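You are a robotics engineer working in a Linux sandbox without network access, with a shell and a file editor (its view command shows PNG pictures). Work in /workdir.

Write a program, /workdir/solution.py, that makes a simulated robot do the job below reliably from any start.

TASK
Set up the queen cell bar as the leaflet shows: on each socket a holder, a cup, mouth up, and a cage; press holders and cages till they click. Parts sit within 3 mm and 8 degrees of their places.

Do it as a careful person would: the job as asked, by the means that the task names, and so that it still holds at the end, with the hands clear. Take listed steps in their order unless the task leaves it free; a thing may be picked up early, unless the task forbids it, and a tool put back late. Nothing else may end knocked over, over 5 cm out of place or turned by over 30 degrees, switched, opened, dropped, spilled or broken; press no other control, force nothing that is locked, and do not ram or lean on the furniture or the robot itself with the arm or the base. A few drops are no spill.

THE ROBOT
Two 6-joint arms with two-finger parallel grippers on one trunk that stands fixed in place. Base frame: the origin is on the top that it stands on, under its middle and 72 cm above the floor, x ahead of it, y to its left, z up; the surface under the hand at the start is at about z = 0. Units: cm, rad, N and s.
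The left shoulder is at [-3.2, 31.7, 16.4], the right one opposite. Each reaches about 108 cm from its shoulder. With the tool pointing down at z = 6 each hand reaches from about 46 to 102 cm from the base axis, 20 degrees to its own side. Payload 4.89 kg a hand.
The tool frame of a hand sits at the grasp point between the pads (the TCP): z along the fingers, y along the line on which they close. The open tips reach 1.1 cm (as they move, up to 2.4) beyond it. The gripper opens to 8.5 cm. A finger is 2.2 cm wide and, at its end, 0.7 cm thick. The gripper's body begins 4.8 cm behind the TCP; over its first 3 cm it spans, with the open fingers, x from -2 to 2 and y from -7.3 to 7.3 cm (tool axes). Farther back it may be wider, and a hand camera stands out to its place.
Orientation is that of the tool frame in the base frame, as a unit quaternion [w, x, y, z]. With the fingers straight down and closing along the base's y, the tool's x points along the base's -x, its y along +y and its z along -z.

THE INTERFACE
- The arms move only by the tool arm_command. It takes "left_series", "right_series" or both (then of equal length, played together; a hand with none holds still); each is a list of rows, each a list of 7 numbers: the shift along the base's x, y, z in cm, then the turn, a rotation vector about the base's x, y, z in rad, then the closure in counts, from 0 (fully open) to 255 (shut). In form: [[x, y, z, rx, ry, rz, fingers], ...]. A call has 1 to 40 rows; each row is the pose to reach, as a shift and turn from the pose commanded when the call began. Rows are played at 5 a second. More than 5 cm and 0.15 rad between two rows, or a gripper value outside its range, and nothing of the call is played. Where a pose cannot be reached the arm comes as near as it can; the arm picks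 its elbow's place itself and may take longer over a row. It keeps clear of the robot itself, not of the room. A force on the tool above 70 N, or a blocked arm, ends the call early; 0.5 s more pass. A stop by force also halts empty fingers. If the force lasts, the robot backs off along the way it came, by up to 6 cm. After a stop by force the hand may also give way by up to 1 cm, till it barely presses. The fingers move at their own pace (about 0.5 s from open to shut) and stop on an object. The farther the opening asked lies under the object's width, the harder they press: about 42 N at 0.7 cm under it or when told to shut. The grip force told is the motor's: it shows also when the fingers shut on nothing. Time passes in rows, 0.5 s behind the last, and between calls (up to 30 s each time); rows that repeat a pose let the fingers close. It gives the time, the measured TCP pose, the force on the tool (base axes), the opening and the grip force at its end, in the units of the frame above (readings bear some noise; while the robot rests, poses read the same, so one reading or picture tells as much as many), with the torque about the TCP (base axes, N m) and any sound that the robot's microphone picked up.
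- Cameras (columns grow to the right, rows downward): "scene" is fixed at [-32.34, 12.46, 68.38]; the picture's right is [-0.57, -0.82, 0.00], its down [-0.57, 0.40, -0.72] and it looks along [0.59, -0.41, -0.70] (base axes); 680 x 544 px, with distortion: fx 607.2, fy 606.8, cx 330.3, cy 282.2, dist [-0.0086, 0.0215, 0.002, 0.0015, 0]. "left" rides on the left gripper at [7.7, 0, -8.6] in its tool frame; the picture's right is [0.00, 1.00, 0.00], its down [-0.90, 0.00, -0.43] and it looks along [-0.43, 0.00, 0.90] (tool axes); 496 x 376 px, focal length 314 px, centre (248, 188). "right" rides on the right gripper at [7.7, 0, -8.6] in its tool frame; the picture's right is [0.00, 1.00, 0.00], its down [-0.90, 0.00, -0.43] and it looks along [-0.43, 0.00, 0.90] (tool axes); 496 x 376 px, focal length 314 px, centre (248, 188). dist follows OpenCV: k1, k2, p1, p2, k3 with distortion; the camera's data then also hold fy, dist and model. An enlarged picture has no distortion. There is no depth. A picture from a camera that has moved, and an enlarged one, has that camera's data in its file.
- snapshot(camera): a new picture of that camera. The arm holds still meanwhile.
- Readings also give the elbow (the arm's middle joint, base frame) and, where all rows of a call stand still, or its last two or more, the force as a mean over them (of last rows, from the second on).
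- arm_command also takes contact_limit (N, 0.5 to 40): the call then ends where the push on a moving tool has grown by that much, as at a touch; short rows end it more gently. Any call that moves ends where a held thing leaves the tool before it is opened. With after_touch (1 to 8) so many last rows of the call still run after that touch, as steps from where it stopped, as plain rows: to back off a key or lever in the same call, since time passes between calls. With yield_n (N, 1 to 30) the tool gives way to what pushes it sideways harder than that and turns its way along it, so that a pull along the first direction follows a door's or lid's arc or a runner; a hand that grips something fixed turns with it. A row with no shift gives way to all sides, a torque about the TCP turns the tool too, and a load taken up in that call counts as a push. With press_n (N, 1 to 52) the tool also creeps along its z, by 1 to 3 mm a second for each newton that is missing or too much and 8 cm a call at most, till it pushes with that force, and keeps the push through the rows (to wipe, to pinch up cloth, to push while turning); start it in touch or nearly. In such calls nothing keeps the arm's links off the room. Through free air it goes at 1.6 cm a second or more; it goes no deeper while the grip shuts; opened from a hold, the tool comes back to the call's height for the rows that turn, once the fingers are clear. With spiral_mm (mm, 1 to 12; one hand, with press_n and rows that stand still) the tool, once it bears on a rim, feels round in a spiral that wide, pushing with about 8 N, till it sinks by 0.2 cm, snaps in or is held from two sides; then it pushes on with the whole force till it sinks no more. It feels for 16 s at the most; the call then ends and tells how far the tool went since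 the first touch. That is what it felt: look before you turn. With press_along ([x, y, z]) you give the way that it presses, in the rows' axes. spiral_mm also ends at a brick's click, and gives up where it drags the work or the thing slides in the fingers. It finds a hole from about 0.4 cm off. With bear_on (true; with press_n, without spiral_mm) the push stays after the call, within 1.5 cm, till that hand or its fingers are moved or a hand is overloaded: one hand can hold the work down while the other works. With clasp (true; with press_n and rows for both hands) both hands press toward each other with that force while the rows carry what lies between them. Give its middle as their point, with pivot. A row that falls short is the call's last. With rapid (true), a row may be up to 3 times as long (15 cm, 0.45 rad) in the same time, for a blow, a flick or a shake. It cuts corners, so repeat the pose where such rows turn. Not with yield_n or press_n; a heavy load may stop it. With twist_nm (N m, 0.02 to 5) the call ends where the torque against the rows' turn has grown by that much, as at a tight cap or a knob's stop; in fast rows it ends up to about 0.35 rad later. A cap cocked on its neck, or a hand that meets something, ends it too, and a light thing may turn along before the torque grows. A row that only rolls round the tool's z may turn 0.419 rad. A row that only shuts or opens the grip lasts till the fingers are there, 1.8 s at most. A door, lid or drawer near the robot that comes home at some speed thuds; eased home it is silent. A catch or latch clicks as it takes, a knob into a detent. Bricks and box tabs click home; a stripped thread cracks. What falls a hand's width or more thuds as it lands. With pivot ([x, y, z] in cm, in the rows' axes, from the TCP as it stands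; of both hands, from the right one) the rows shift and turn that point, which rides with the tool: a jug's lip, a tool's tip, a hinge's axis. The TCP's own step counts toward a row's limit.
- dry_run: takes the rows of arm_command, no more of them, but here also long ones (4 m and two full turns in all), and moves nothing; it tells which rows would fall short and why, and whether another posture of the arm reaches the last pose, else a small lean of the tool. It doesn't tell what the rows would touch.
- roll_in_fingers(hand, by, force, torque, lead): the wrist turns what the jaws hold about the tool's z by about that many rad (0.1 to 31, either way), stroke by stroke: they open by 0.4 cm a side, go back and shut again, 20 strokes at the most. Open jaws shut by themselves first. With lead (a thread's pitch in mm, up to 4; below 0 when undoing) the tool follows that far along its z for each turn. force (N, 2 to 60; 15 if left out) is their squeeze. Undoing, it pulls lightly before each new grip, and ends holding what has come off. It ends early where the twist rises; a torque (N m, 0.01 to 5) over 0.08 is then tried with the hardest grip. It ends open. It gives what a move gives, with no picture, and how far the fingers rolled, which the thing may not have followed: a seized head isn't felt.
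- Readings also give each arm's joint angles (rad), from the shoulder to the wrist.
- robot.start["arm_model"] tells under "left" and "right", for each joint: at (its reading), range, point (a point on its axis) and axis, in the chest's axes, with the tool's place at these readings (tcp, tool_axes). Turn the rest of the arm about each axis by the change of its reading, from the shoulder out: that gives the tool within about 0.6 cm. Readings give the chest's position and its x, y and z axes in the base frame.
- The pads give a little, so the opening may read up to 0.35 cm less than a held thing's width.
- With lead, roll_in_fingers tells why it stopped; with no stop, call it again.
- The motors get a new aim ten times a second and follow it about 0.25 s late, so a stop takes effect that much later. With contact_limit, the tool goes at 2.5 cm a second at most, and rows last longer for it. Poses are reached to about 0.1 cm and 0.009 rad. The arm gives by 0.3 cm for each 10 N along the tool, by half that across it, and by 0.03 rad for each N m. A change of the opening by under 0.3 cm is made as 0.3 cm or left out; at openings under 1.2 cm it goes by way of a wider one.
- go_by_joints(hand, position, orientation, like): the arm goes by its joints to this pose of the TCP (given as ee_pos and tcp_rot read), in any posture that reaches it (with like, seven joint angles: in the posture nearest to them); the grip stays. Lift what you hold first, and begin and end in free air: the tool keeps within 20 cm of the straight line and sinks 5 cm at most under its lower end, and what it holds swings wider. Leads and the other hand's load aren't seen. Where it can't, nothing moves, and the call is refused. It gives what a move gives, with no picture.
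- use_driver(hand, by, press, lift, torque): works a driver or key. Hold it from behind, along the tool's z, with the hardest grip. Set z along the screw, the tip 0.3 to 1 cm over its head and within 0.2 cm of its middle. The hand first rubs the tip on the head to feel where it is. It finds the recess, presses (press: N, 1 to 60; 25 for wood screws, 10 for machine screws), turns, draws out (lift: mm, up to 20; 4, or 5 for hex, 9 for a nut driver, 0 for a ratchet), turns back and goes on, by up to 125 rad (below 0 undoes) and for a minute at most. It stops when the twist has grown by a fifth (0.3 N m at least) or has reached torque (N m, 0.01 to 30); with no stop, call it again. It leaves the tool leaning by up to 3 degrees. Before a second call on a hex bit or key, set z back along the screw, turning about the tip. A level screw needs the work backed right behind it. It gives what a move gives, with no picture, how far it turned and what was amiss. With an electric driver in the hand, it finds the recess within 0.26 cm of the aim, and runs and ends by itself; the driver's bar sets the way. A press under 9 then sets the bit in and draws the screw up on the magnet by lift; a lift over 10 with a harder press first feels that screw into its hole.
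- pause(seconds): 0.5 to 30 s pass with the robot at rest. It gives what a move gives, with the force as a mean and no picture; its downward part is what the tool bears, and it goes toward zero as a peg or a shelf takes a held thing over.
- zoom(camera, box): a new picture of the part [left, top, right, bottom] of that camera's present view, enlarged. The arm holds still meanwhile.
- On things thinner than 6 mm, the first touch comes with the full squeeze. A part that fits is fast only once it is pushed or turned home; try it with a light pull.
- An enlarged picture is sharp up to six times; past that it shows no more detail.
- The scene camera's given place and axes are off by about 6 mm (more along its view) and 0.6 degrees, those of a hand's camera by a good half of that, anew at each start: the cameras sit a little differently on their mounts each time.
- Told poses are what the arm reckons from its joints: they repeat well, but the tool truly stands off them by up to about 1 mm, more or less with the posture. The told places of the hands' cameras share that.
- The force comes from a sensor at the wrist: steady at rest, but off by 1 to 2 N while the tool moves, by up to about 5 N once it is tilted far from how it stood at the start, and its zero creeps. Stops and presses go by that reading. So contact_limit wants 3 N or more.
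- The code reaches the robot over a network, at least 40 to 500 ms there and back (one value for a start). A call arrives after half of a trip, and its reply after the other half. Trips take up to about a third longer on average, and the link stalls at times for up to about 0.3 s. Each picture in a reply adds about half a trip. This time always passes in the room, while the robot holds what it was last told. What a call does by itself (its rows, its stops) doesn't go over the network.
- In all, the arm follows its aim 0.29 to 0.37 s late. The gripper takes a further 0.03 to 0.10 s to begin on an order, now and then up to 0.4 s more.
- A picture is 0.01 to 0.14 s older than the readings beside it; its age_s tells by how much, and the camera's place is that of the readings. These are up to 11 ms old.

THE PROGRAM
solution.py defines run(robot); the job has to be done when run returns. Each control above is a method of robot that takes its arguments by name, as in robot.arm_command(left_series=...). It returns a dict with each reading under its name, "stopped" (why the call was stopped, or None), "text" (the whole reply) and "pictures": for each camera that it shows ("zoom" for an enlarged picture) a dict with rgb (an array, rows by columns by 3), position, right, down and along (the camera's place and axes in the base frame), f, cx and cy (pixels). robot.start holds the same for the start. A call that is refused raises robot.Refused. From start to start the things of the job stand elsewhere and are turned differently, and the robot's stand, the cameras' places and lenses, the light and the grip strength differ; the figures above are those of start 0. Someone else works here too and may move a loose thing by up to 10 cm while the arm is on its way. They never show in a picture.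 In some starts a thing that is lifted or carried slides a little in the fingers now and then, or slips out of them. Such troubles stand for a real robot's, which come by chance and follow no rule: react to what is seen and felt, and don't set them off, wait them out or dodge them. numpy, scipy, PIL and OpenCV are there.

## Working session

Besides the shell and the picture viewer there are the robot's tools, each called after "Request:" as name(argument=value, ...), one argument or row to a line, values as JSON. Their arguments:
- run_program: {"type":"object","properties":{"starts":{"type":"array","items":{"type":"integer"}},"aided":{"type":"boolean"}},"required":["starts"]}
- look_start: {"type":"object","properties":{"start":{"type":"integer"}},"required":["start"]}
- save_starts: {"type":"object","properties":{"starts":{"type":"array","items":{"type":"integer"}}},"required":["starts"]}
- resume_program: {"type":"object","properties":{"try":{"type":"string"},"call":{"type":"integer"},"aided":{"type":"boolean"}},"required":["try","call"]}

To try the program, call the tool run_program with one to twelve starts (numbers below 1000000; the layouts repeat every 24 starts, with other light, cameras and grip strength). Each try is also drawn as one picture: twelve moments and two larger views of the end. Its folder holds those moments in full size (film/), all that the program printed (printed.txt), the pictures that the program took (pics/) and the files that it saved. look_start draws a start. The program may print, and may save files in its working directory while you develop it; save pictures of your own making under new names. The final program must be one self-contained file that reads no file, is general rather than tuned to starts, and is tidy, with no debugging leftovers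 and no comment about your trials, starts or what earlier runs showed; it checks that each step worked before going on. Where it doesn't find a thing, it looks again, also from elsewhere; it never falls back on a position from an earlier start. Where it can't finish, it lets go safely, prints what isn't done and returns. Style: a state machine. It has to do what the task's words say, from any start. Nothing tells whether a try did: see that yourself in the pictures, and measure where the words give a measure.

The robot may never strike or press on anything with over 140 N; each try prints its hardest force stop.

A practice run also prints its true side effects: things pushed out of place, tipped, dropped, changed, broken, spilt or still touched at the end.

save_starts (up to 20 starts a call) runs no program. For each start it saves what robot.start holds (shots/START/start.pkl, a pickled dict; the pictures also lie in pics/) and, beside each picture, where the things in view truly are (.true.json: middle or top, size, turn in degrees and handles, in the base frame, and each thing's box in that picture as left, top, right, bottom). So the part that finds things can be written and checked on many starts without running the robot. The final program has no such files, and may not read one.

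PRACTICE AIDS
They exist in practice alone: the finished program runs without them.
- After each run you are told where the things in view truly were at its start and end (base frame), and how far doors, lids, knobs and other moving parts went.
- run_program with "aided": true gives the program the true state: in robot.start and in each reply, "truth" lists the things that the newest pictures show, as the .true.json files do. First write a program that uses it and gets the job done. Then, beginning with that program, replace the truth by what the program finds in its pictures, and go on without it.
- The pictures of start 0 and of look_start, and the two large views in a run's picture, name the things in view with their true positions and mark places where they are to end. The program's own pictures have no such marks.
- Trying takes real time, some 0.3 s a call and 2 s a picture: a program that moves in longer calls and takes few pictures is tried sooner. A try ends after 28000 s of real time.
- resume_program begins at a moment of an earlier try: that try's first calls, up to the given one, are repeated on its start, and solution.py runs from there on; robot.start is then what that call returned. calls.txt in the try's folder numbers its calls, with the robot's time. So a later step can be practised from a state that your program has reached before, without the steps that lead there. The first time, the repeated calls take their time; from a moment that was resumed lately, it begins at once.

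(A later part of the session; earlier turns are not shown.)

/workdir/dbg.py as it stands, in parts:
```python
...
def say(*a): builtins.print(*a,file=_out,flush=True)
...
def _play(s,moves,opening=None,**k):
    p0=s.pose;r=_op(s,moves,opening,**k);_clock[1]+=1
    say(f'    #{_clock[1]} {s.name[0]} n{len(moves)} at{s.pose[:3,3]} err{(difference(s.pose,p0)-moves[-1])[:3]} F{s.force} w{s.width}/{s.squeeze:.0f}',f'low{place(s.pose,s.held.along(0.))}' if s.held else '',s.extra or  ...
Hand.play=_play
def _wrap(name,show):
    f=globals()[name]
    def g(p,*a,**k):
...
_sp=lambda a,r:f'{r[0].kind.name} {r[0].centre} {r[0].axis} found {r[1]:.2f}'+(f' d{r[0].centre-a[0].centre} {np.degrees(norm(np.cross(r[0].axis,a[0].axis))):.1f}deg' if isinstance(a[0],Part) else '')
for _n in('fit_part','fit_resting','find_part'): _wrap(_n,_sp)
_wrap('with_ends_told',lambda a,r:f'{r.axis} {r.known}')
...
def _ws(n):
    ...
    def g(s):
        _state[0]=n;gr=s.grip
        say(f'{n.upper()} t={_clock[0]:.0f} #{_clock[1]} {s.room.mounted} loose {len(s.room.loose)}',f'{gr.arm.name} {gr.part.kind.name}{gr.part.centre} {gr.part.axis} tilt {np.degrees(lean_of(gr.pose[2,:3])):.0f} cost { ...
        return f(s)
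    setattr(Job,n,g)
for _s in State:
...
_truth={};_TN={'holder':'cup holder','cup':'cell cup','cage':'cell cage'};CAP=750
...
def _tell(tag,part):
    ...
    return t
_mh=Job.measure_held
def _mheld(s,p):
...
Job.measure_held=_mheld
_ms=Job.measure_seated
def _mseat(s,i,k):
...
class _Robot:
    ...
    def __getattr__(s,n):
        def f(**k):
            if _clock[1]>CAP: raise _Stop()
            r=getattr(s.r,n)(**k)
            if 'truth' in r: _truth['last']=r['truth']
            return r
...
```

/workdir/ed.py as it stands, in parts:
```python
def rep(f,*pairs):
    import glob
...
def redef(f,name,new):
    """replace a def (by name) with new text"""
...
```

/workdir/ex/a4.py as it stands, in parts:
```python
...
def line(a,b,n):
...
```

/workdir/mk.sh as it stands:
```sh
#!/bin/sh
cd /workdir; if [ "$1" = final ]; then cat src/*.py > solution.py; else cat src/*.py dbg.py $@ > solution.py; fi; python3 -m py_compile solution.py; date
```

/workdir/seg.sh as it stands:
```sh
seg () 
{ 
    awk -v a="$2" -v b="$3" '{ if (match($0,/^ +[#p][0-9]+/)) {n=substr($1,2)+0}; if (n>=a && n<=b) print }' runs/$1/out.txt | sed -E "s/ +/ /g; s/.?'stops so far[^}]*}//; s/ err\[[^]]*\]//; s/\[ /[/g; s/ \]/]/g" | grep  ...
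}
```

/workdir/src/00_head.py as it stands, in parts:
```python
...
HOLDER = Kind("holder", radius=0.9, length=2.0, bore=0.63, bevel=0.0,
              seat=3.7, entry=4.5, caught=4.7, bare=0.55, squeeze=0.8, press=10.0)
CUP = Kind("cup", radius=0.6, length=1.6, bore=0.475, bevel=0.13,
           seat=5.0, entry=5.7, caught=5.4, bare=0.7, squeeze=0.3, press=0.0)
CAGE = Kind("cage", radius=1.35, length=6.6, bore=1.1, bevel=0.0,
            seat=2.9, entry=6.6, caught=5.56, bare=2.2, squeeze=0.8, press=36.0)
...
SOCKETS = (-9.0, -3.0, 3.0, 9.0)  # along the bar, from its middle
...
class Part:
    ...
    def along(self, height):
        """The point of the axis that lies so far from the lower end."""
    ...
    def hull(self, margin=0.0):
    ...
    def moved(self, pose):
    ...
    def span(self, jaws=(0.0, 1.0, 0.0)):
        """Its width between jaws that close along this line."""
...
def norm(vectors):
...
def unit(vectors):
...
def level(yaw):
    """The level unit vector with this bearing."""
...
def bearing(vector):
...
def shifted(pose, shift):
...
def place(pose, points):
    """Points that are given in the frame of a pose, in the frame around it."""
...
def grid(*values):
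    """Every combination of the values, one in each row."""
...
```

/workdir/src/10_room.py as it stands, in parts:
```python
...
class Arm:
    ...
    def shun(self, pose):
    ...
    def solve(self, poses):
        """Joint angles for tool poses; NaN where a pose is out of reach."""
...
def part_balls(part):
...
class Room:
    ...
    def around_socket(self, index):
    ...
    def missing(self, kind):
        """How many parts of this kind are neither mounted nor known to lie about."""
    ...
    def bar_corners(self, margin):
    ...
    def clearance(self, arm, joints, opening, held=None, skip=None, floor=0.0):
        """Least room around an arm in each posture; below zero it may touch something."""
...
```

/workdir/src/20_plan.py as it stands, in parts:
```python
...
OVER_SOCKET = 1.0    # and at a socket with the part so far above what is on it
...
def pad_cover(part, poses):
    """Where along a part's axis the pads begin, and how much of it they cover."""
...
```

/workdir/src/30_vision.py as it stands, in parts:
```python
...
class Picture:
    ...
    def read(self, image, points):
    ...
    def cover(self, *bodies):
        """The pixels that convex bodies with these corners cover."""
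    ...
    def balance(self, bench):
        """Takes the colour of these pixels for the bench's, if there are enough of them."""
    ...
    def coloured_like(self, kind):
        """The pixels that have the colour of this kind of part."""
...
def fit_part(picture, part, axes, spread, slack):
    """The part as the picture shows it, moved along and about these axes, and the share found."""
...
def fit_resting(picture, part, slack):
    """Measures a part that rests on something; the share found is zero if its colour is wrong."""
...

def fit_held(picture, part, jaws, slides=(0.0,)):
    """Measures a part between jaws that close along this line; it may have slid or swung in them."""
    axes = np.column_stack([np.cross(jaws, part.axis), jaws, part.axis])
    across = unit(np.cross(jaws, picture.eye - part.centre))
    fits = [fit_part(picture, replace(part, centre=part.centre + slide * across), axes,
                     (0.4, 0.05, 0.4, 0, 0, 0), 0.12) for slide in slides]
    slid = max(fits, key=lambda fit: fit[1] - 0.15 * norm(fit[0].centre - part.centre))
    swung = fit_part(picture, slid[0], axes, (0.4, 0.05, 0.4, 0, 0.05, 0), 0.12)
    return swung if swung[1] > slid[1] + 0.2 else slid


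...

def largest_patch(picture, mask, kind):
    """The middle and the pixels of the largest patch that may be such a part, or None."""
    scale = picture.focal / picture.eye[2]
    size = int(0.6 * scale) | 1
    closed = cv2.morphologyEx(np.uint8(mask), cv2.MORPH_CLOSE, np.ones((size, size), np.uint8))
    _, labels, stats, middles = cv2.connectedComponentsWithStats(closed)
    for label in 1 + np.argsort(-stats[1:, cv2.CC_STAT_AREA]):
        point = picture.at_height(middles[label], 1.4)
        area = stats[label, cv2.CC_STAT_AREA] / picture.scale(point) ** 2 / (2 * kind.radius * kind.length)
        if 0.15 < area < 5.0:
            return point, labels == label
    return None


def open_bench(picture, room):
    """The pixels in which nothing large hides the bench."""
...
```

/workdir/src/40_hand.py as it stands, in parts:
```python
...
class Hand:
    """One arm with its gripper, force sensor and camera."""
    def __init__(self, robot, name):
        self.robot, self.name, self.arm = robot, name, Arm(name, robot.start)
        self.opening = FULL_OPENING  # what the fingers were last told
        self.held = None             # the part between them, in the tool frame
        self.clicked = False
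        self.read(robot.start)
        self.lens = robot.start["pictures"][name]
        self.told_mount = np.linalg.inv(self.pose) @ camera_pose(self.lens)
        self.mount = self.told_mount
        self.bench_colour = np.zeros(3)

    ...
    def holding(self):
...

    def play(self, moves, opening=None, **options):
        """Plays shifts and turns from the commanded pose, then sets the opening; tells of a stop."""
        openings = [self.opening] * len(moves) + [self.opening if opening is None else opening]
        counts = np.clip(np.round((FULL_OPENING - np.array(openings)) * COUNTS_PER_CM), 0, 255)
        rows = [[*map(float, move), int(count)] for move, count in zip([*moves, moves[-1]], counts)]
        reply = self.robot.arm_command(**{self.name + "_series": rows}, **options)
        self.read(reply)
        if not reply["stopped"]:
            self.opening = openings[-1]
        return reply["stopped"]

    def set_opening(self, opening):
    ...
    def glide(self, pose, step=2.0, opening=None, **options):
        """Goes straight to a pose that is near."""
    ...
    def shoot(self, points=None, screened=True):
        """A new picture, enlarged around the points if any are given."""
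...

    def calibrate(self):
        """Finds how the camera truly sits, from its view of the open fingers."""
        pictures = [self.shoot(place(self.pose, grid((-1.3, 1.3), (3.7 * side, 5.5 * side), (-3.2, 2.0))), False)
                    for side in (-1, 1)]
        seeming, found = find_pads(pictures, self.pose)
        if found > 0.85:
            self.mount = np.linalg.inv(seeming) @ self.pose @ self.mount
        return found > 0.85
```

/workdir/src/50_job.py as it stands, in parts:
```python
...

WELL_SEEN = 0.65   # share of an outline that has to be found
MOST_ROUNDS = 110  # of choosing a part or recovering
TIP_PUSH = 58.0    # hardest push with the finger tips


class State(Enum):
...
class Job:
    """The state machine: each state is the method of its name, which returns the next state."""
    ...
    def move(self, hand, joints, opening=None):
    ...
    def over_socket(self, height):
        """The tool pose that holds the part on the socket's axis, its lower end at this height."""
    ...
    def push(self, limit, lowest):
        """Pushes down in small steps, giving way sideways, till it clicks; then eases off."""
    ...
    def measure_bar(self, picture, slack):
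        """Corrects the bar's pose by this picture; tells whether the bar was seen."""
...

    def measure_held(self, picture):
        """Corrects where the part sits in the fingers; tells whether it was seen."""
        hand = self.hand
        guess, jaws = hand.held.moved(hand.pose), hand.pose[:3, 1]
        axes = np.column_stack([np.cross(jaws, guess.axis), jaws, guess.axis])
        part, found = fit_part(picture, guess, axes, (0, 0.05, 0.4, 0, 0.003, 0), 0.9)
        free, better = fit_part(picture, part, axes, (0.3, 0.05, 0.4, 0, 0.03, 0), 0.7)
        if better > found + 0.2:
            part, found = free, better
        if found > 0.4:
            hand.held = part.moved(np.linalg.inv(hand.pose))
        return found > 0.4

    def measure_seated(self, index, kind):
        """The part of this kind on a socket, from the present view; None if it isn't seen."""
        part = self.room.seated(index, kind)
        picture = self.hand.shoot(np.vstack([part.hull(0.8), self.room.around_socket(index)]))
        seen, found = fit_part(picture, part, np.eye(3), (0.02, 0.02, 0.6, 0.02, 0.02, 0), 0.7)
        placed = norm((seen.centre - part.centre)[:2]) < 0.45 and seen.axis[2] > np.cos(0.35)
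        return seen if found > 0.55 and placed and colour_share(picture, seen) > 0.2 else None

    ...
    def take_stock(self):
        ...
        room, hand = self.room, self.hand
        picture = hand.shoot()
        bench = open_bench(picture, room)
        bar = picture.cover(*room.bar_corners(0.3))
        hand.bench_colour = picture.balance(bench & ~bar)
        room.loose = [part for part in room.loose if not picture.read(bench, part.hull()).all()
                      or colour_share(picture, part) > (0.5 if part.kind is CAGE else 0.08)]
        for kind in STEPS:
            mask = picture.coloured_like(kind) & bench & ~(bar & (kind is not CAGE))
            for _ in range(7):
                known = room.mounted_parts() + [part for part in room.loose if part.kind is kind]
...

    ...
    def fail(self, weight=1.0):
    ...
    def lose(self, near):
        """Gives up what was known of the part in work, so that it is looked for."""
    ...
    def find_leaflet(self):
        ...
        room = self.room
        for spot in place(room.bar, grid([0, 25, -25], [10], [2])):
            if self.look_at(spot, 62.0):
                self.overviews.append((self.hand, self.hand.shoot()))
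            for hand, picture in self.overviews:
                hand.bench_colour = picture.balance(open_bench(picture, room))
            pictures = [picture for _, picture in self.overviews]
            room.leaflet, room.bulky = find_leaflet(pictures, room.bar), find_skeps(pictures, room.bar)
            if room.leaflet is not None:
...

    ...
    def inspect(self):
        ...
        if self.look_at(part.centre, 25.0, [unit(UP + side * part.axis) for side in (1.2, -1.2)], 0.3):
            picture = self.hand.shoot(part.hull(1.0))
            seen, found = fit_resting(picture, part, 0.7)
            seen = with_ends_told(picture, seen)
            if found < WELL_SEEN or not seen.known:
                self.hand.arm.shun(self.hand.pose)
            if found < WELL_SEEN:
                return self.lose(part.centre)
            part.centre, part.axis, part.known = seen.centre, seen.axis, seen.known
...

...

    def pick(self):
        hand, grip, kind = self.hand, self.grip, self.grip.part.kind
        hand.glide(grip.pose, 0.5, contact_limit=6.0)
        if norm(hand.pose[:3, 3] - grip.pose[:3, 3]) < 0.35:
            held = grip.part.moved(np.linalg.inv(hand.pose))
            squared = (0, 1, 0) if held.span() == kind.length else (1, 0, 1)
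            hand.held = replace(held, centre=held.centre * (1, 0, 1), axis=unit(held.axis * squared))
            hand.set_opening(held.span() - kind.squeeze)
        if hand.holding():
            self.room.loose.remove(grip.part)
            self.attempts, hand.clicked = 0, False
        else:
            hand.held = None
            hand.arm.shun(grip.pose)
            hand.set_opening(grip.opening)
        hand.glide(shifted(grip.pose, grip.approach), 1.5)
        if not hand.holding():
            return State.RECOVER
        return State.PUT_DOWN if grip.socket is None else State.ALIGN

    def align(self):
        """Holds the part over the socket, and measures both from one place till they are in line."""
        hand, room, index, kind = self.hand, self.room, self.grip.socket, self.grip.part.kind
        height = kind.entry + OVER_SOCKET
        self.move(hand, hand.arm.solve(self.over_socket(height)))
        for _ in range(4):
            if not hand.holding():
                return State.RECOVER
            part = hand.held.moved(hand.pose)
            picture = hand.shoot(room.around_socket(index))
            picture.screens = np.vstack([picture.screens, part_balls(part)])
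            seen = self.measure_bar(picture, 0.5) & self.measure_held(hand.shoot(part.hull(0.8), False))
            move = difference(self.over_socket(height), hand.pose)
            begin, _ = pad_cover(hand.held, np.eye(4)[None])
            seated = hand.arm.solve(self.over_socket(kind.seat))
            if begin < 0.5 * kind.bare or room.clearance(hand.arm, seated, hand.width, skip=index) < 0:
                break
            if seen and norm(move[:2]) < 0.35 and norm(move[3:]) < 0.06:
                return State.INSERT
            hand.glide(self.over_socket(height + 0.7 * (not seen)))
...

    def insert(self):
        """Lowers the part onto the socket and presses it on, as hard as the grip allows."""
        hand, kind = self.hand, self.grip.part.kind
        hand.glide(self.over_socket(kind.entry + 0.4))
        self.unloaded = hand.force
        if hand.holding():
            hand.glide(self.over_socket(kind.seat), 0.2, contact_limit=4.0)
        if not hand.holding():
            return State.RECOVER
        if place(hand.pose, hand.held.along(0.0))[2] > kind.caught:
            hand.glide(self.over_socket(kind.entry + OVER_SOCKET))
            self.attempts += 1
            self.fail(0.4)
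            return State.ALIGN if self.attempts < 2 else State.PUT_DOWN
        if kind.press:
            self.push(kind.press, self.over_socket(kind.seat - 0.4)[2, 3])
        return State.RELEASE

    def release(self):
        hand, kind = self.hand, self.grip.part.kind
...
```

View /workdir/v/a.png

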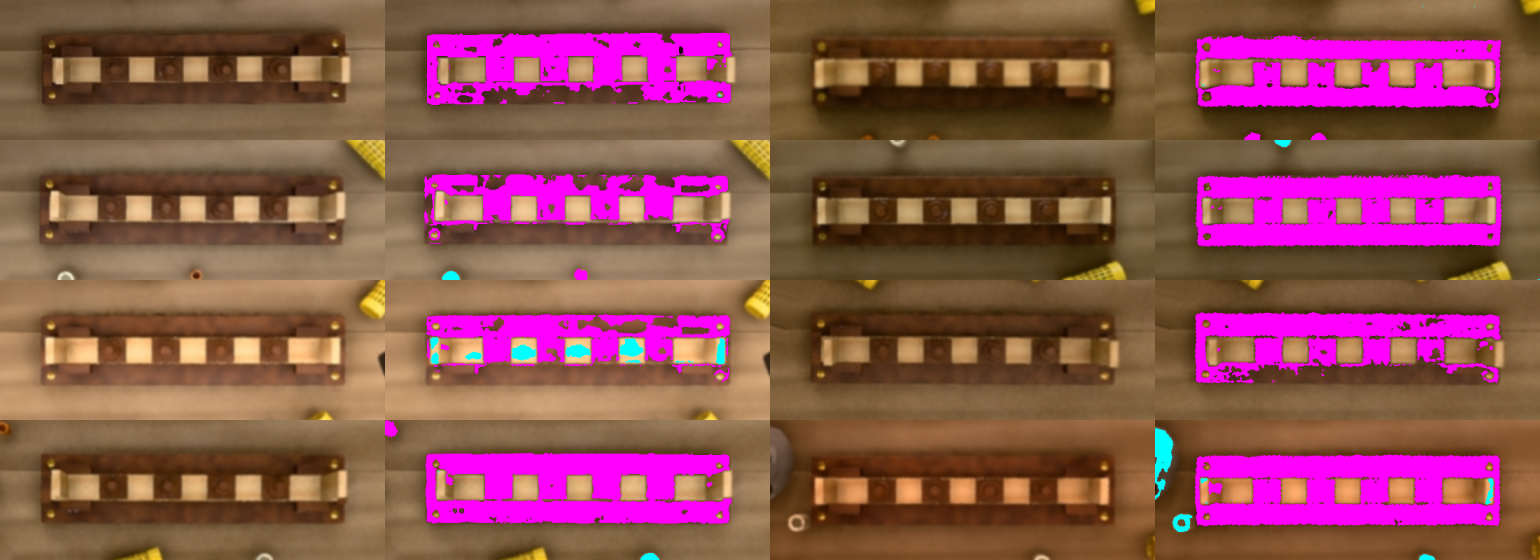

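```bash
cd /workdir && python3 - <<'E'
from ed import *
rep('30','''def largest_patch(picture''','''def likely_pixels(picture, room, kind, also_on_bar):
    """The pixels that may show a loose part of this kind."""
    mask, bar = picture.coloured_like(kind), picture.cover(*room.bar_corners(0.3))
    if kind is CAGE or not bar.any():
        return mask
    pegs = picture.cover(*(room.seated(index, HOLDER).hull(0.9) for index in range(len(SOCKETS))))
    glow = picture.colour[..., 1:].sum(-1)
    brighter = np.uint8(mask & ~pegs & (glow > np.median(glow[bar]) + 0.35) & also_on_bar)
    return mask & ~bar | (cv2.morphologyEx(brighter, cv2.MORPH_OPEN, np.ones((3, 3))) > 0)


def largest_patch(picture''',
'''def fit_held(picture, part, jaws, slides=(0.0,)):''','''def fit_held(picture, part, jaws, slack):''',
''' 0.12) for slide in slides]''',''' 0.12) for slide in np.arange(-slack, slack + 0.1, 0.2)]''')
rep('40','''        self.clicked = False
''','''        self.seen_held = None        # ... and where the camera last saw it
        self.clicked = False
''','''    def play(self''','''    def height_of_held(self):
        return place(self.pose, self.held.along(0.0))[2]

    def play(self''','''    def calibrate(self):''','''    def see_held(self, guess, slack):
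        """Where the camera sees the held part, in the tool frame; None if it doesn't."""
        picture = self.shoot(guess.moved(self.pose).hull(0.8), False)
        part, found = fit_held(picture, guess.moved(self.pose), self.pose[:3, 1], slack)
        return part.moved(np.linalg.inv(self.pose)) if found > 0.4 else None

    def track_held(self):
        """Follows the held part if it has slid since it was last seen; tells whether it is seen."""
        before, now = self.seen_held, self.see_held(self.seen_held, 0.8)
        if now is None:
            return False
        slide, sight = now.centre - before.centre, unit(before.centre - self.mount[:3, 3])
        if (norm(np.cross(slide, sight)) > 0.1 or norm(slide) > 0.1 + 0.2 * now.kind.radius
                or norm(now.axis - before.axis) > 0.02):
            self.held, self.seen_held = replace(now, centre=self.held.centre + slide), now
        return True

    def calibrate(self):''')
rep('50','''            mask = picture.coloured_like(kind) & bench & ~(bar & (kind is not CAGE))
''','''            astray = room.missing(kind) > 0 and any(part.kind is kind for part in self.lost)
            mask = likely_pixels(picture, room, kind, astray) & bench
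''','''        bar = picture.cover(*room.bar_corners(0.3))
        hand.bench_colour = picture.balance(bench & ~bar)
''','''        hand.bench_colour = picture.balance(bench & ~picture.cover(*room.bar_corners(0.3)))
''','''            for hand, picture in self.overviews:
                hand.bench_colour = picture.balance(open_bench(picture, room))
            pictures = [picture for _, picture in self.overviews]
''','''            for hand, picture in self.overviews:
                hand.bench_colour = picture.balance(picture.cover(around_bar))
            pictures = [picture for _, picture in self.overviews if picture.bench_colour.any()]
''','''        for spot in place(room.bar, grid([0, 25, -25], [10], [2])):
''','''        around_bar = place(room.bar, grid((-45, 45), (-20, 12), [0]))
        for spot in place(room.bar, grid([0, 25, -25], [10], [2])):
''','''        picture = self.hand.shoot(part.hull(1.0))
        seen, found = fit_resting(picture, part, 0.7)
        if part not in room.loose or found < WELL_SEEN:''','''        picture = self.hand.shoot(part.hull(1.6))
        seen, found = fit_resting(picture, part, 0.7)
        if part not in room.loose or found < STILL_THERE:''',
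'''            picture = self.hand.shoot(part.hull(1.0))''','''            picture = self.hand.shoot(part.hull(1.6))''',
'''            if found < WELL_SEEN or not seen.known:
                self.hand.arm.shun(self.hand.pose)
            if found < WELL_SEEN:
''','''            if found < STILL_THERE or not seen.known:
                self.hand.arm.shun(self.hand.pose)
            if found < STILL_THERE:
''','''WELL_SEEN = 0.65   # share of an outline that has to be found
MOST_ROUNDS = 110  # of choosing a part or recovering
TIP_PUSH = 58.0    # hardest push with the finger tips
''','''WELL_SEEN = 0.65    # share of its outline that has to be found of a new part
STILL_THERE = 0.55  # ... and of one that is where it is expected
MOST_ROUNDS = 110   # of choosing a part or recovering
TIP_PUSH = 58.0     # hardest push with the finger tips
''','''found > 0.55 and placed''','''found > STILL_THERE and placed''',
'''    def measure_held(self, picture):
        """Corrects where the part sits in the fingers; tells whether it was seen."""
        hand = self.hand
        guess, jaws = hand.held.moved(hand.pose), hand.pose[:3, 1]
        axes = np.column_stack([np.cross(jaws, guess.axis), jaws, guess.axis])
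        part, found = fit_part(picture, guess, axes, (0, 0.05, 0.4, 0, 0.003, 0), 0.9)
        free, better = fit_part(picture, part, axes, (0.3, 0.05, 0.4, 0, 0.03, 0), 0.7)
        if better > found + 0.2:
            part, found = free, better
        if found > 0.4:
            hand.held = part.moved(np.linalg.inv(hand.pose))
        return found > 0.4
''','''    def measure_socket(self):
        """Measures the bar from over the socket, or from farther back if the fingers hide it."""
        hand, room = self.hand, self.room
        for back in (0.0, 2.5, 5.0):
            pose = self.over_socket(hand.held.kind.entry + OVER_SOCKET + 0.5 * back)
            joints = hand.arm.solve(shifted(pose, -back * level(bearing(pose[:3, 0]))))
            if not back or room.clearance(hand.arm, joints, hand.width, hand.held) > 0:
                self.move(hand, joints)
                picture = hand.shoot(room.around_socket(self.grip.socket))
                picture.screens = np.vstack([picture.screens, part_balls(hand.held.moved(hand.pose))])
                if self.measure_bar(picture, 0.5):
                    return True
        return False
''')
redef('50','pick','''
    def pick(self):
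        """Takes the part, checks that the fingers feel it and the camera sees it, and lifts it."""
        hand, grip, kind = self.hand, self.grip, self.grip.part.kind
        hand.glide(grip.pose, 0.5, contact_limit=6.0)
        if norm(hand.pose[:3, 3] - grip.pose[:3, 3]) < 0.35:
            held = grip.part.moved(np.linalg.inv(hand.pose))
            squared = (0, 1, 0) if held.span() == kind.length else (1, 0, 1)
            hand.held = replace(held, centre=held.centre * (1, 0, 1), axis=unit(held.axis * squared))
            hand.set_opening(held.span() - kind.squeeze)
        if not hand.holding():
            hand.arm.shun(grip.pose)
            hand.set_opening(grip.opening)
            hand.glide(shifted(grip.pose, grip.approach), 1.5)
            return self.lose(grip.part.centre)
        self.room.loose.remove(grip.part)
        self.attempts, hand.clicked = 0, False
        if grip.socket is not None:
            hand.seen_held = hand.see_held(hand.held, 0.2) or hand.held
        hand.glide(shifted(grip.pose, grip.approach), 1.5)
        if not hand.holding():
            return State.RECOVER
        return State.PUT_DOWN if grip.socket is None else State.ALIGN
''')
redef('50','align','''
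    def align(self):
        """Brings the part over the socket, and measures both till they are in line."""
        hand, index, kind = self.hand, self.grip.socket, self.grip.part.kind
        for _ in range(3 if self.measure_socket() else 0):
            hand.glide(self.over_socket(kind.entry + OVER_SOCKET))
            if not hand.holding():
                return State.RECOVER
            before, seen = hand.held, hand.track_held()
            begin, _ = pad_cover(hand.held, np.eye(4)[None])
            seated = hand.arm.solve(self.over_socket(kind.seat))
            if begin < 0.5 * kind.bare or self.room.clearance(hand.arm, seated, hand.width, skip=index) < -0.1:
                break
            if seen and hand.held is before:
                return State.INSERT
        hand.arm.shun(hand.pose)
        self.fail()
        return State.PUT_DOWN
''')
redef('50','insert','''
    def insert(self):
        """Lowers the part, feels for the way in if it meets a rim, and presses as the grip allows."""
        hand, kind = self.hand, self.grip.part.kind
        self.unloaded = hand.force
        hand.glide(self.over_socket(kind.seat), 0.2, contact_limit=4.0)
        if hand.holding() and kind.caught < hand.height_of_held() < kind.caught + 0.5:
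            hand.play(np.zeros((2, 6)), press_n=6.0, spiral_mm=3.0, press_along=[0.0, 0.0, -1.0])
        if not hand.holding():
            return State.RECOVER
        if hand.height_of_held() > kind.caught:
            hand.glide(self.over_socket(kind.entry + OVER_SOCKET))
            self.attempts += 1
            self.fail(0.4)
            return State.ALIGN if self.attempts < 2 else State.PUT_DOWN
        if kind.press:
            self.push(kind.press, self.over_socket(kind.seat - 0.4)[2, 3])
        return State.RELEASE
''')
s=open('dbg.py').read()
a=s.index('_mh=Job.measure_held');b=s.index('_ms=Job.measure_seated')
s=s[:a]+'''_mh=Hand.see_held
def _mheld(s,g,sl):
    r=_mh(s,g,sl);g=s.held.moved(s.pose);n='ref' if _state[0]=='pick' else 'held';t=_tell(n,g);_fits.append((n,_state[0],_clock[1],[('part',g.kind.name,g.centre,g.axis,True),s.pose,t],[]));return r
Hand.see_held=_mheld
'''+s[b:]
s=s.replace("('fit_part','fit_resting','find_part')","('fit_part','fit_resting','find_part','fit_held')")
s=s.replace("        return f(s)\n","        r=f(s)\n        if n=='find_leaflet': say('  leaflet',None if s.room.leaflet is None else s.room.leaflet[:2,3],s.room.bulky)\n        return r\n")
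s=s.replace("s.extra or '');return r","s.extra or '')\n    if 'spiral_mm' in k: say('  spiral',_truth['text'][:400].replace('\\n',' '))\n    return r")
s=s.replace("            if 'truth' in r:","            _truth['text']=r.get('text')\n            if 'truth' in r:")
open('dbg.py','w').write(s)
E
cat > ex/off.py <<'E'
_rng=np.random.default_rng();_oo=Job.over_socket;_off=[np.zeros(3)];_oin=Job.insert
def _over(s,h): return shifted(_oo(s,h),_off[0])
def _ins(s):
    k=s.grip.part.kind
    if not s.attempts:
        _off[0]=level(_rng.uniform(0,6.28))*{HOLDER:.2,CUP:.27,CAGE:.36}[k];say('  OFFSET',_off[0]);s.hand.glide(s.over_socket(k.entry+OVER_SOCKET))
    r=_oin(s);_off[0]=np.zeros(3);return r
Job.over_socket=_over;Job.insert=_ins
E
./mk.sh ex/off.py
```

```text
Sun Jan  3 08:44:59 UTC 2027
```

Request:
run_program(
  starts=[6,20,7,3,4,9],
  aided=true,
)

```text
start 6: the program ran to its end; ended at 709 s after 359 calls; force stops 0; side effects: none; picture: runs/014_start6/film.png
truly, at the start (base frame, cm): cell cup middle [41.6, -2.6, 0.8], turned -78.0 degrees; cell cup middle [4.4, 10.0, 0.8], turned -72.0 degrees; cell cup middle [37.8, 15.5, 0.8], turned 104.0 degrees; cell cup middle [43.1, 13.4, 0.8], turned -15.0 degrees; cup holder middle [24.7, 33.0, 1.0], turned 97.0 degrees; cell cage middle [38.1, -15.0, 1.4], turned -115.0 degrees; cup holder middle [33.8, 30.1, 1.0], turned 33.0 degrees; cell cage middle [18.8, -11.6, 1.4], turned 132.0 degrees; cup holder middle [20.6, 16.2, 1.0], turned 139.0 degrees; cell cage middle [5.3, -12.1, 1.4], turned 148.0 degrees; cup holder middle [19.7, 10.7, 1.0], turned -146.0 degrees; cell cage middle [9.8, -25.7, 1.4], turned 46.0 degrees; cell bar leaflet middle [65.2, 7.0, 13.3], turned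 -94.0 degrees; queen cell bar middle [28.5, 5.0, 4.2], turned -90.0 degrees; small straw skep middle [65.5, -45.0, 8.2], turned -90.0 degrees
truly, at the end (base frame, cm): cell cup middle [28.5, 2.0, 5.8], turned -97.0 degrees; cell cup middle [28.5, -4.0, 5.8], turned -127.0 degrees; cup holder middle [28.5, -4.0, 4.7], turned -22.0 degrees; cell cage middle [28.5, 14.0, 6.2], turned -1.0 degrees; cell cage middle [28.5, 2.0, 6.2], turned -34.0 degrees; cell cage middle [28.5, -4.0, 6.2], turned -169.0 degrees; cup holder middle [28.5, 2.0, 4.7], turned -131.0 degrees; cell cage middle [28.5, 8.0, 6.2], turned -180.0 degrees

start 20: the program ran to its end; ended at 612 s after 346 calls; force stops 0; side effects: none; picture: runs/014_start20/film.png
truly, at the start (base frame, cm): cell cup middle [37.3, 0.5, 0.8], turned -169.0 degrees; cell cup middle [16.9, 14.0, 0.8], turned 37.0 degrees; cell cup middle [38.3, 25.0, 0.8], turned 70.0 degrees; cell cup middle [22.9, 21.1, 0.8], turned 107.0 degrees; cell cage middle [22.7, -15.4, 1.4], turned 98.0 degrees; cup holder middle [32.8, 23.5, 1.0], turned 99.0 degrees; cell cage middle [14.0, -14.8, 1.4], turned 18.0 degrees; cup holder middle [17.3, -3.5, 1.0], turned 21.0 degrees; cell cage middle [42.1, -19.2, 1.4], turned -44.0 degrees; cup holder middle [17.8, 10.4, 1.0], turned 166.0 degrees; cell cage middle [36.1, -32.5, 1.4], turned 62.0 degrees; cell bar leaflet middle [65.0, -2.3, 13.3], turned -93.0 degrees; small straw skep middle [65.5, -55.0, 8.2], turned -90.0 degrees
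truly, at the end (base frame, cm): cell cup middle [28.3, -2.0, 5.8], turned 168.0 degrees; cell cup middle [28.4, -8.1, 5.8], turned 40.0 degrees; cup holder middle [28.5, -8.1, 4.7], turned -120.0 degrees; cup holder middle [28.5, -14.0, 4.8], turned -147.0 degrees; cell cage middle [28.5, -8.0, 6.2], turned 180.0 degrees; cell cage middle [42.1, -19.2, 1.4], turned -44.0 degrees; cup holder middle [28.4, -2.0, 4.7], turned 91.0 degrees

start 7: the program ran to its end; ended at 1065 s after 499 calls; force stops 0; side effects: none; picture: runs/014_start7/film.png
truly, at the start (base frame, cm): cell cup middle [38.1, 7.5, 0.8], turned 178.0 degrees; cell cup middle [25.5, 35.9, 0.8], turned 158.0 degrees; cell cup middle [35.0, 29.3, 0.8], turned 16.0 degrees; cell cup middle [37.7, -9.2, 0.8], turned 93.0 degrees; cup holder middle [10.2, -1.8, 1.0], turned 30.0 degrees; cell cage middle [38.9, -16.1, 1.4], turned -39.0 degrees; cup holder middle [18.3, 15.0, 1.0], turned 94.0 degrees; cell cage middle [12.7, -9.5, 1.4], turned 28.0 degrees; cup holder middle [3.7, 14.8, 1.0], turned -44.0 degrees; cell cage middle [17.4, 7.1, 1.4], turned -60.0 degrees; cup holder middle [42.1, 20.1, 1.0], turned -59.0 degrees; cell cage middle [21.6, -22.3, 1.4], turned 40.0 degrees; cell bar leaflet middle [60.7, -3.9, 13.3], turned -100.0 degrees; queen cell bar middle [28.5, 0.0, 4.2], turned -90.0 degrees
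truly, at the end (base frame, cm): cell cup middle [28.5, 8.9, 5.8], turned -168.0 degrees; cell cup middle [25.5, 35.9, 0.8], turned 158.0 degrees; cell cup middle [28.5, -3.1, 5.8], turned 31.0 degrees; cell cup middle [28.4, 3.0, 5.8], turned 138.0 degrees; cup holder middle [28.5, -3.0, 4.7], turned 30.0 degrees; cell cage middle [28.5, 3.0, 6.2], turned 1.0 degrees; cup holder middle [28.5, 3.0, 4.7], turned 79.0 degrees; cell cage middle [28.5, 9.0, 6.2], turned 180.0 degrees; cup holder middle [-5.5, 18.8, 1.0], turned -55.0 degrees; cell cage middle [28.5, -3.0, 6.2], turned 180.0 degrees; cup holder middle [28.5, 9.0, 4.7], turned -89.0 degrees; cell cage middle [21.6, -22.3, 1.4], turned 40.0 degrees

start 3: the program ran to its end; ended at 591 s after 365 calls; force stops 0; side effects: none; picture: runs/014_start3/film.png
truly, at the start (base frame, cm): cell cup middle [13.2, 8.2, 0.8], turned 9.0 degrees; cell cup middle [32.9, -17.4, 0.8], turned -12.0 degrees; cell cup middle [25.1, -2.6, 0.8], turned 146.0 degrees; cell cup middle [15.2, -25.1, 0.8], turned 148.0 degrees; cup holder middle [0.0, -26.2, 1.0], turned 88.0 degrees; cell cage middle [49.9, -47.4, 1.4], turned -12.0 degrees; cup holder middle [0.3, -19.9, 1.0], turned 148.0 degrees; cell cage middle [37.3, -42.0, 1.4], turned 0.0 degrees; cup holder middle [6.5, -25.7, 1.0], turned 90.0 degrees; cell cage middle [56.7, -40.3, 1.4], turned 16.0 degrees; cup holder middle [22.8, -6.5, 1.0], turned -30.0 degrees; cell cage middle [20.9, -34.8, 1.4], turned 77.0 degrees; cell bar leaflet middle [40.6, 3.0, 13.3], turned -37.0 degrees; queen cell bar middle [27.2, -22.3, 4.2], turned -45.0 degrees
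truly, at the end (base frame, cm): cell cup middle [29.3, -24.5, 5.8], turned -12.0 degrees; cell cup middle [33.6, -28.7, 5.8], turned 147.0 degrees; cell cage middle [20.9, -16.0, 6.2], turned 59.0 degrees; cup holder middle [29.3, -24.5, 4.7], turned -152.0 degrees; cell cage middle [29.3, -24.5, 6.2], turned 44.0 degrees; cell cage middle [25.1, -20.2, 6.2], turned 56.0 degrees; cup holder middle [33.6, -28.7, 4.7], turned -61.0 degrees; cell cage middle [33.6, -28.7, 6.2], turned 45.0 degrees

start 4: the program ran to its end; ended at 1434 s after 751 calls; force stops 0; side effects: none; picture: runs/014_start4/film.png
truly, at the start (base frame, cm): cell cup middle [42.0, -9.7, 0.8], turned 179.0 degrees; cell cup middle [33.0, -1.8, 0.8], turned -154.0 degrees; cell cup middle [26.6, -11.6, 0.8], turned 8.0 degrees; cup holder middle [36.6, -18.9, 1.0], turned -9.0 degrees; cell cage middle [45.7, -39.9, 1.4], turned 21.0 degrees; cup holder middle [17.2, -4.2, 1.0], turned 169.0 degrees; cell cage middle [37.1, -51.0, 1.4], turned 151.0 degrees; cup holder middle [11.3, -25.9, 1.0], turned -62.0 degrees; cell cage middle [41.5, -21.6, 1.4], turned -127.0 degrees; cell cage middle [18.9, -31.3, 1.4], turned -149.0 degrees; cell bar leaflet middle [52.4, -0.9, 13.3], turned -42.0 degrees; queen cell bar middle [27.2, -22.3, 4.2], turned -45.0 degrees
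truly, at the end (base frame, cm): cell cup middle [25.2, -20.1, 5.8], turned 28.0 degrees; cup holder middle [29.4, -24.4, 4.7], turned -54.0 degrees; cell cage middle [29.4, -24.4, 6.2], turned 45.0 degrees; cup holder middle [25.2, -20.1, 4.7], turned 140.0 degrees; cell cage middle [40.2, -52.1, 1.4], turned -30.0 degrees; cup holder middle [20.9, -15.9, 4.7], turned -76.0 degrees; cell cage middle [20.9, -15.9, 6.2], turned 68.0 degrees; cup holder middle [33.6, -28.6, 4.7], turned 52.0 degrees; cell cage middle [33.6, -28.6, 6.2], turned 14.0 degrees

start 9: the program ran to its end; ended at 725 s after 393 calls; force stops 0; side effects: none; picture: runs/014_start9/film.png
truly, at the start (base frame, cm): cell cup middle [9.0, -22.7, 0.8], turned -168.0 degrees; cell cup middle [23.8, -4.3, 0.8], turned 86.0 degrees; cell cup middle [7.7, -29.9, 0.8], turned -117.0 degrees; cell cup middle [7.0, -11.7, 0.8], turned 120.0 degrees; cup holder middle [15.4, -0.7, 1.0], turned -18.0 degrees; cell cage middle [38.4, -49.9, 1.4], turned -177.0 degrees; cup holder middle [38.8, -22.1, 1.0], turned 71.0 degrees; cell cage middle [18.7, -32.1, 1.4], turned 158.0 degrees; cup holder middle [10.5, -5.6, 1.0], turned 13.0 degrees; cell cage middle [38.2, -15.3, 1.4], turned 49.0 degrees; cup holder middle [11.7, 8.5, 1.0], turned -89.0 degrees; cell cage middle [28.8, -11.1, 1.4], turned 118.0 degrees; cell bar leaflet middle [55.3, -4.1, 13.3], turned -33.0 degrees; queen cell bar middle [27.2, -22.3, 4.2], turned -45.0 degrees
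truly, at the end (base frame, cm): cell cup middle [20.9, -16.0, 5.8], turned -169.0 degrees; cell cup middle [25.2, -20.2, 5.8], turned 85.0 degrees; cell cup middle [33.6, -28.7, 5.8], turned -148.0 degrees; cell cup middle [29.4, -24.4, 5.8], turned 104.0 degrees; cup holder middle [25.1, -20.2, 4.7], turned -3.0 degrees; cell cage middle [20.9, -16.0, 6.2], turned 47.0 degrees; cup holder middle [20.9, -16.0, 4.7], turned 41.0 degrees; cell cage middle [25.1, -20.2, 6.2], turned -141.0 degrees; cup holder middle [33.6, -28.7, 4.7], turned -32.0 degrees; cell cage middle [33.6, -28.7, 6.2], turned 45.0 degrees; cup holder middle [29.4, -24.4, 4.7], turned -59.0 degrees; cell cage middle [29.4, -24.4, 6.2], turned 45.0 degrees
```

```bash
cd /workdir && . ./seg.sh; python3 sm.py 014; for k in holder cup cage; do python3 ex/i1.py $k 014; done; grep -h -B3 "^  spiral" runs/014_start{3,9}/out.txt | sed -E 's/ +/ /g' | cut -c1-330 | head -30
```

```text
014_start3 S19 H H H HRS c c c cRS???? G G G G~ GRSF ++++ real 734 cpu 80 t584 #364
014_start4 S26 [H#37l(11,-26)pairvhvhv] H H HRS [c#179l(27,-12)S] c c c cRS???? G G G~ [G#329r(40,-52)S20?] [G#356r(40,-52)S16?S70] G~ GS6? [G#494r(40,-52)S23?] [G#524r(40,-52)S23?] [G#554r(40,-52)S70S<A view was given up: the arm fell short><A view was given up: the arm fell short>56S<CAPPED>]  real 1495 cpu 241 t1293 #684
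014_start6 S20 H H H HRS c c c cRS???? G G [G#277l(19,-12)pS4?] G G~ GRSF ++++ real 797 cpu 88 t698 #358
014_start7 S19 H H [H#88l(4,15)S74] HS90S83 c c c???? G G GF +++- real 1001 cpu 139 t1051 #496
014_start9 S18 H H H [H#123l(10,-6)pairvhvhvRS] c c c cRS???? G G G~ G G~ G~ GRSF ++++ real 858 cpu 100 t718 #392
014_start20 S23 [H#35l(33,24)paDL] H H H [H#143l(40,13)S3?] [H#152l(41,13)pairvhvhvhv] c [c#237l(37,0)pairvhvhvhv] c???? G [G#316l(14,-15)paiairvF] +-+- real 708 cpu 88 t601 #344
014_start3 #44/0:4.41 #73/0:4.42 #105/-9:4.44 #137/12:4.45
014_start4 #51/0:4.32 #94/0:4.45 #125/0:4.4 #156/-27:4.39
014_start6 #46/0:4.38 #76/0:4.47 #103/0:4.43 #131/-18:4.44
014_start7 #46/0:4.43 #75/0:4.44 #179/25:4.38
014_start9 #43/0:4.4 #75/0:4.4 #107/0:4.41 #137/12:4.53
014_start20 #71/0:4.4 #99/0:4.41 #127/-27:4.49 #167/62:4.04
014_start3 #175/0:5.01 #192/0:5.01 #209/12:5. #228/0:5.
014_start4 #197/0:4.99 #214/0:4.99 #233/-18:5.02 #251/-18:5.12
014_start6 #165/0:5.01 #182/0:5. #199/0:4.98 #216/0:4.97
014_start7 #379/0:5. #397/0:5.01 #414/0:5.03
014_start9 #189/0:5. #206/0:4.99 #224/-9:4.99 #242/-18:5.08
014_start20 #234/0:4.94 #251/0:5.18 #281/0:5.11
014_start3 #258/39:5.24 #285/45:5.52 #316/39:3.46 #351/45:3.44
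014_start4 #285/39:3.04 #308/33:3.41 #477/45:2.99
014_start6 #247/39:3.4 #270/45:2.97 #309/62:3.03 #345/45:3.42
014_start7 #440/45:3.11 #463/45:3.34 #489/33:3.37
014_start9 #276/39:3.42 #300/33:3.43 #335/45:3.42 #380/51:3.45
014_start20 #307/45:2.99 #331/45:7.64 #337/45:3.13
INSERT t=251 #173 [1, 1, 1, 1] loose 7 
 #174 l n9 at[ 20.73 -15.55 8.92] err[-0.06 0. 0.76] F[-0.6 0. 0.9] w1.16/18 low[ 20.68 -15.6 5.76] {'stopped': 'touch'}
 #175 l n2 at[ 20.76 -15.74 8.17] err[ 0.03 -0.19 -0.75] F[ 0.4 -0.5 1.5] w1.16/18 low[ 20.75 -15.84 5.01] {'stopped': 'stopped in row 3 (left hand): it sank and bears again, or is held from two sides; the commanded pose is now the measured one', 'the left tool ': '[0.0, -0.19, -0.73]'}
 spiral clock: 258.6 left_ee_pos: [20.76, -15.74, 8.17] left_tcp_rot: [0.01, 0.923, 0.383, 0.002] left_ft_force: [0.4, -0.5, 1.5] left_mean force: [0.72, -0.6, 5.07] left_moment: [-0.02, -0.02, 0.02] left_width: 1.16 left_grasp_force: 18.4 left_joint angles: [1.096, 0.391, 0.0, 1.822, 2.236, 1.574, -1.258] left_elbow: [12.8, 27.
--
INSERT t=281 #190 [2, 1, 1, 1] loose 6 
 #191 l n9 at[ 24.7 -20.18 8.92] err[-0.05 -0.01 0.71] F[-0.3 -0.3 1.4] w1.21/21 low[ 24.73 -20.14 5.71] {'stopped': 'touch'}
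 #192 l n2 at[ 24.9 -20.16 8.22] err[ 0.2 0.02 -0.7 ] F[-0.1 0.5 1.9] w1.21/22 low[ 24.98 -20.13 5.01] {'stopped': 'stopped in row 3 (left hand): it sank and bears again, or is held from two sides; the commanded pose is now the measured one', 'the left tool ': '[0.2, 0.02, -0.69]'}
 spiral clock: 287.4 left_ee_pos: [24.9, -20.16, 8.22] left_tcp_rot: [0.004, 0.924, 0.384, 0.006] left_ft_force: [-0.1, 0.5, 1.9] left_mean force: [0.08, 0.45, 5.6] left_moment: [-0.03, -0.08, 0.01] left_width: 1.21 left_grasp_force: 21.5 left_joint angles: [1.072, 0.504, 0.0, 1.641, 2.154, 1.581, -1.283] left_elbow: [15.2, 23.6
--
INSERT t=309 #207 [2, 2, 1, 1] loose 5 
 #208 l n9 at[ 29.33 -24.56 8.93] err[-0.02 -0.01 0.67] F[-0.6 -0.5 1.4] w1.16/18 low[ 29.51 -24.38 5.67] {'stopped': 'touch'}
 #209 l n2 at[ 29.28 -24.57 8.26] err[-0.05 -0.01 -0.67] F[-0.3 0. 1.4] w1.16/18 low[ 29.45 -24.39 5. ] {'stopped': 'stopped in row 3 (left hand): it sank and bears again, or is held from two sides; the commanded pose is now the measured one', 'the left tool ': '[-0.03, -0.01, -0.66]'}
 spiral clock: 314.1 left_ee_pos: [29.28, -24.57, 8.26] left_tcp_rot: [-0.041, 0.919, 0.381, 0.097] left_ft_force: [-0.3, 0.0, 1.4] left_mean force: [-1.29, 0.52, 5.37] left_moment: [-0.04, -0.01, 0.0] left_width: 1.16 left_grasp_force: 18.3 left_joint angles: [1.112, 0.67, 0.0, 1.351, 1.95, 1.77, -1.237] left_elbow: [17.09, 18.
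--
INSERT t=347 #226 [2, 2, 2, 1] loose 4 
 #227 r n9 at[ 33.73 -28.48 8.81] err[ 0.02 -0.02 0.63] F[ 0.4 -0.5 1.4] w1.16/20 low[ 33.73 -28.46 5.63] {'stopped': 'touch'}
 #228 r n2 at[ 33.73 -28.61 8.18] err[ 0. -0.13 -0.63] F[ 0.3 -0.7 1.4] w1.16/19 low[ 33.74 -28.6 5. ] {'stopped': 'stopped in row 3 (right hand): it sank and bears again, or is held from two sides; the commanded pose is now the measured one', 'the right tool': '[-0.01, -0.14, -0.66]'}
 spiral clock: 353.7 left_ee_pos: [25.61, 17.58, 62.58] left_tcp_rot: [-0.001, 0.223, 0.975, 0.002] left_ft_force: [-0.1, 0.0, 0.1] left_mean force: [-0.06, 0.12, 0.36] left_moment: [0.01, -0.02, 0.01] left_width: 8.52 left_grasp_force: 0.0 left_joint angles: [0.456, -0.197, 0.0, 0.944, 0.747, 1.574, 0.005] left_elbow: [-1.8, 45
--
INSERT t=491 #314 [3, 2, 3, 2] loose 1 
 #315 r n24 at[ 34.8 -27.96 10.99] err[ 0. -0.01 2.82] F[ 1.3 -1.3 2.2] w2.69/43 low[ 33.79 -28.94 5.72] {'stopped': 'touch'}
 #316 r n2 at[ 34.61 -27.83 8.73] err[-0.19 0.13 -2.26] F[ 1.7 -1.1 2. ] w2.69/43 low[ 33.58 -28.79 3.46] {'stopped': 'stopped in row 3 (right hand): it sank and bears again, or is held from two sides; the commanded pose is now the measured one', 'the right tool': '[-0.2, 0.11, -2.26]'}
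 spiral clock: 501.1 left_ee_pos: [25.6, 17.58, 62.57] left_tcp_rot: [-0.001, 0.223, 0.975, 0.002] left_ft_force: [0.0, 0.4, 0.9] left_mean force: [-0.1, 0.42, 0.79] left_moment: [-0.03, 0.0, 0.01] left_width: 8.52 left_grasp_force: 0.0 left_joint angles: [0.456, -0.197, 0.0, 0.946, 0.747, 1.574, 0.005] left_elbow: [-1.8, 45.0, 
--
INSERT t=563 #349 [3, 2, 3, 3] loose 0 
 #350 r n24 at[ 26.09 -19.66 11.16] err[0.02 0.01 2.69] F[ 2. -0.7 1.9] w2.64/34 low[ 25.17 -20.57 5.6 ] {'stopped': 'touch'}
 #351 r n2 at[ 26.17 -19.54 9. ] err[ 0.08 0.12 -2.16] F[ 1.8 -0.9 2.2] w2.64/34 low[ 25.16 -20.41 3.44] {'stopped': 'stopped in row 3 (right hand): it sank and bears again, or is held from two sides; the commanded pose is now the measured one', 'the right tool': '[0.05, 0.08, -2.13]'}
 spiral clock: 572.0 left_ee_pos: [25.6, 17.58, 62.57] left_tcp_rot: [-0.001, 0.223, 0.975, 0.002] left_ft_force: [-0.1, 0.5, 1.1] left_mean force: [-0.09, 0.65, 0.9] left_moment: [-0.04, -0.02, 0.0] left_width: 8.52 left_grasp_force: 0.0 left_joint angles: [0.456, -0.197, 0.0, 0.946, 0.747, 1.574, 0.005] left_elbow: [-1.8, 45.0
--
```

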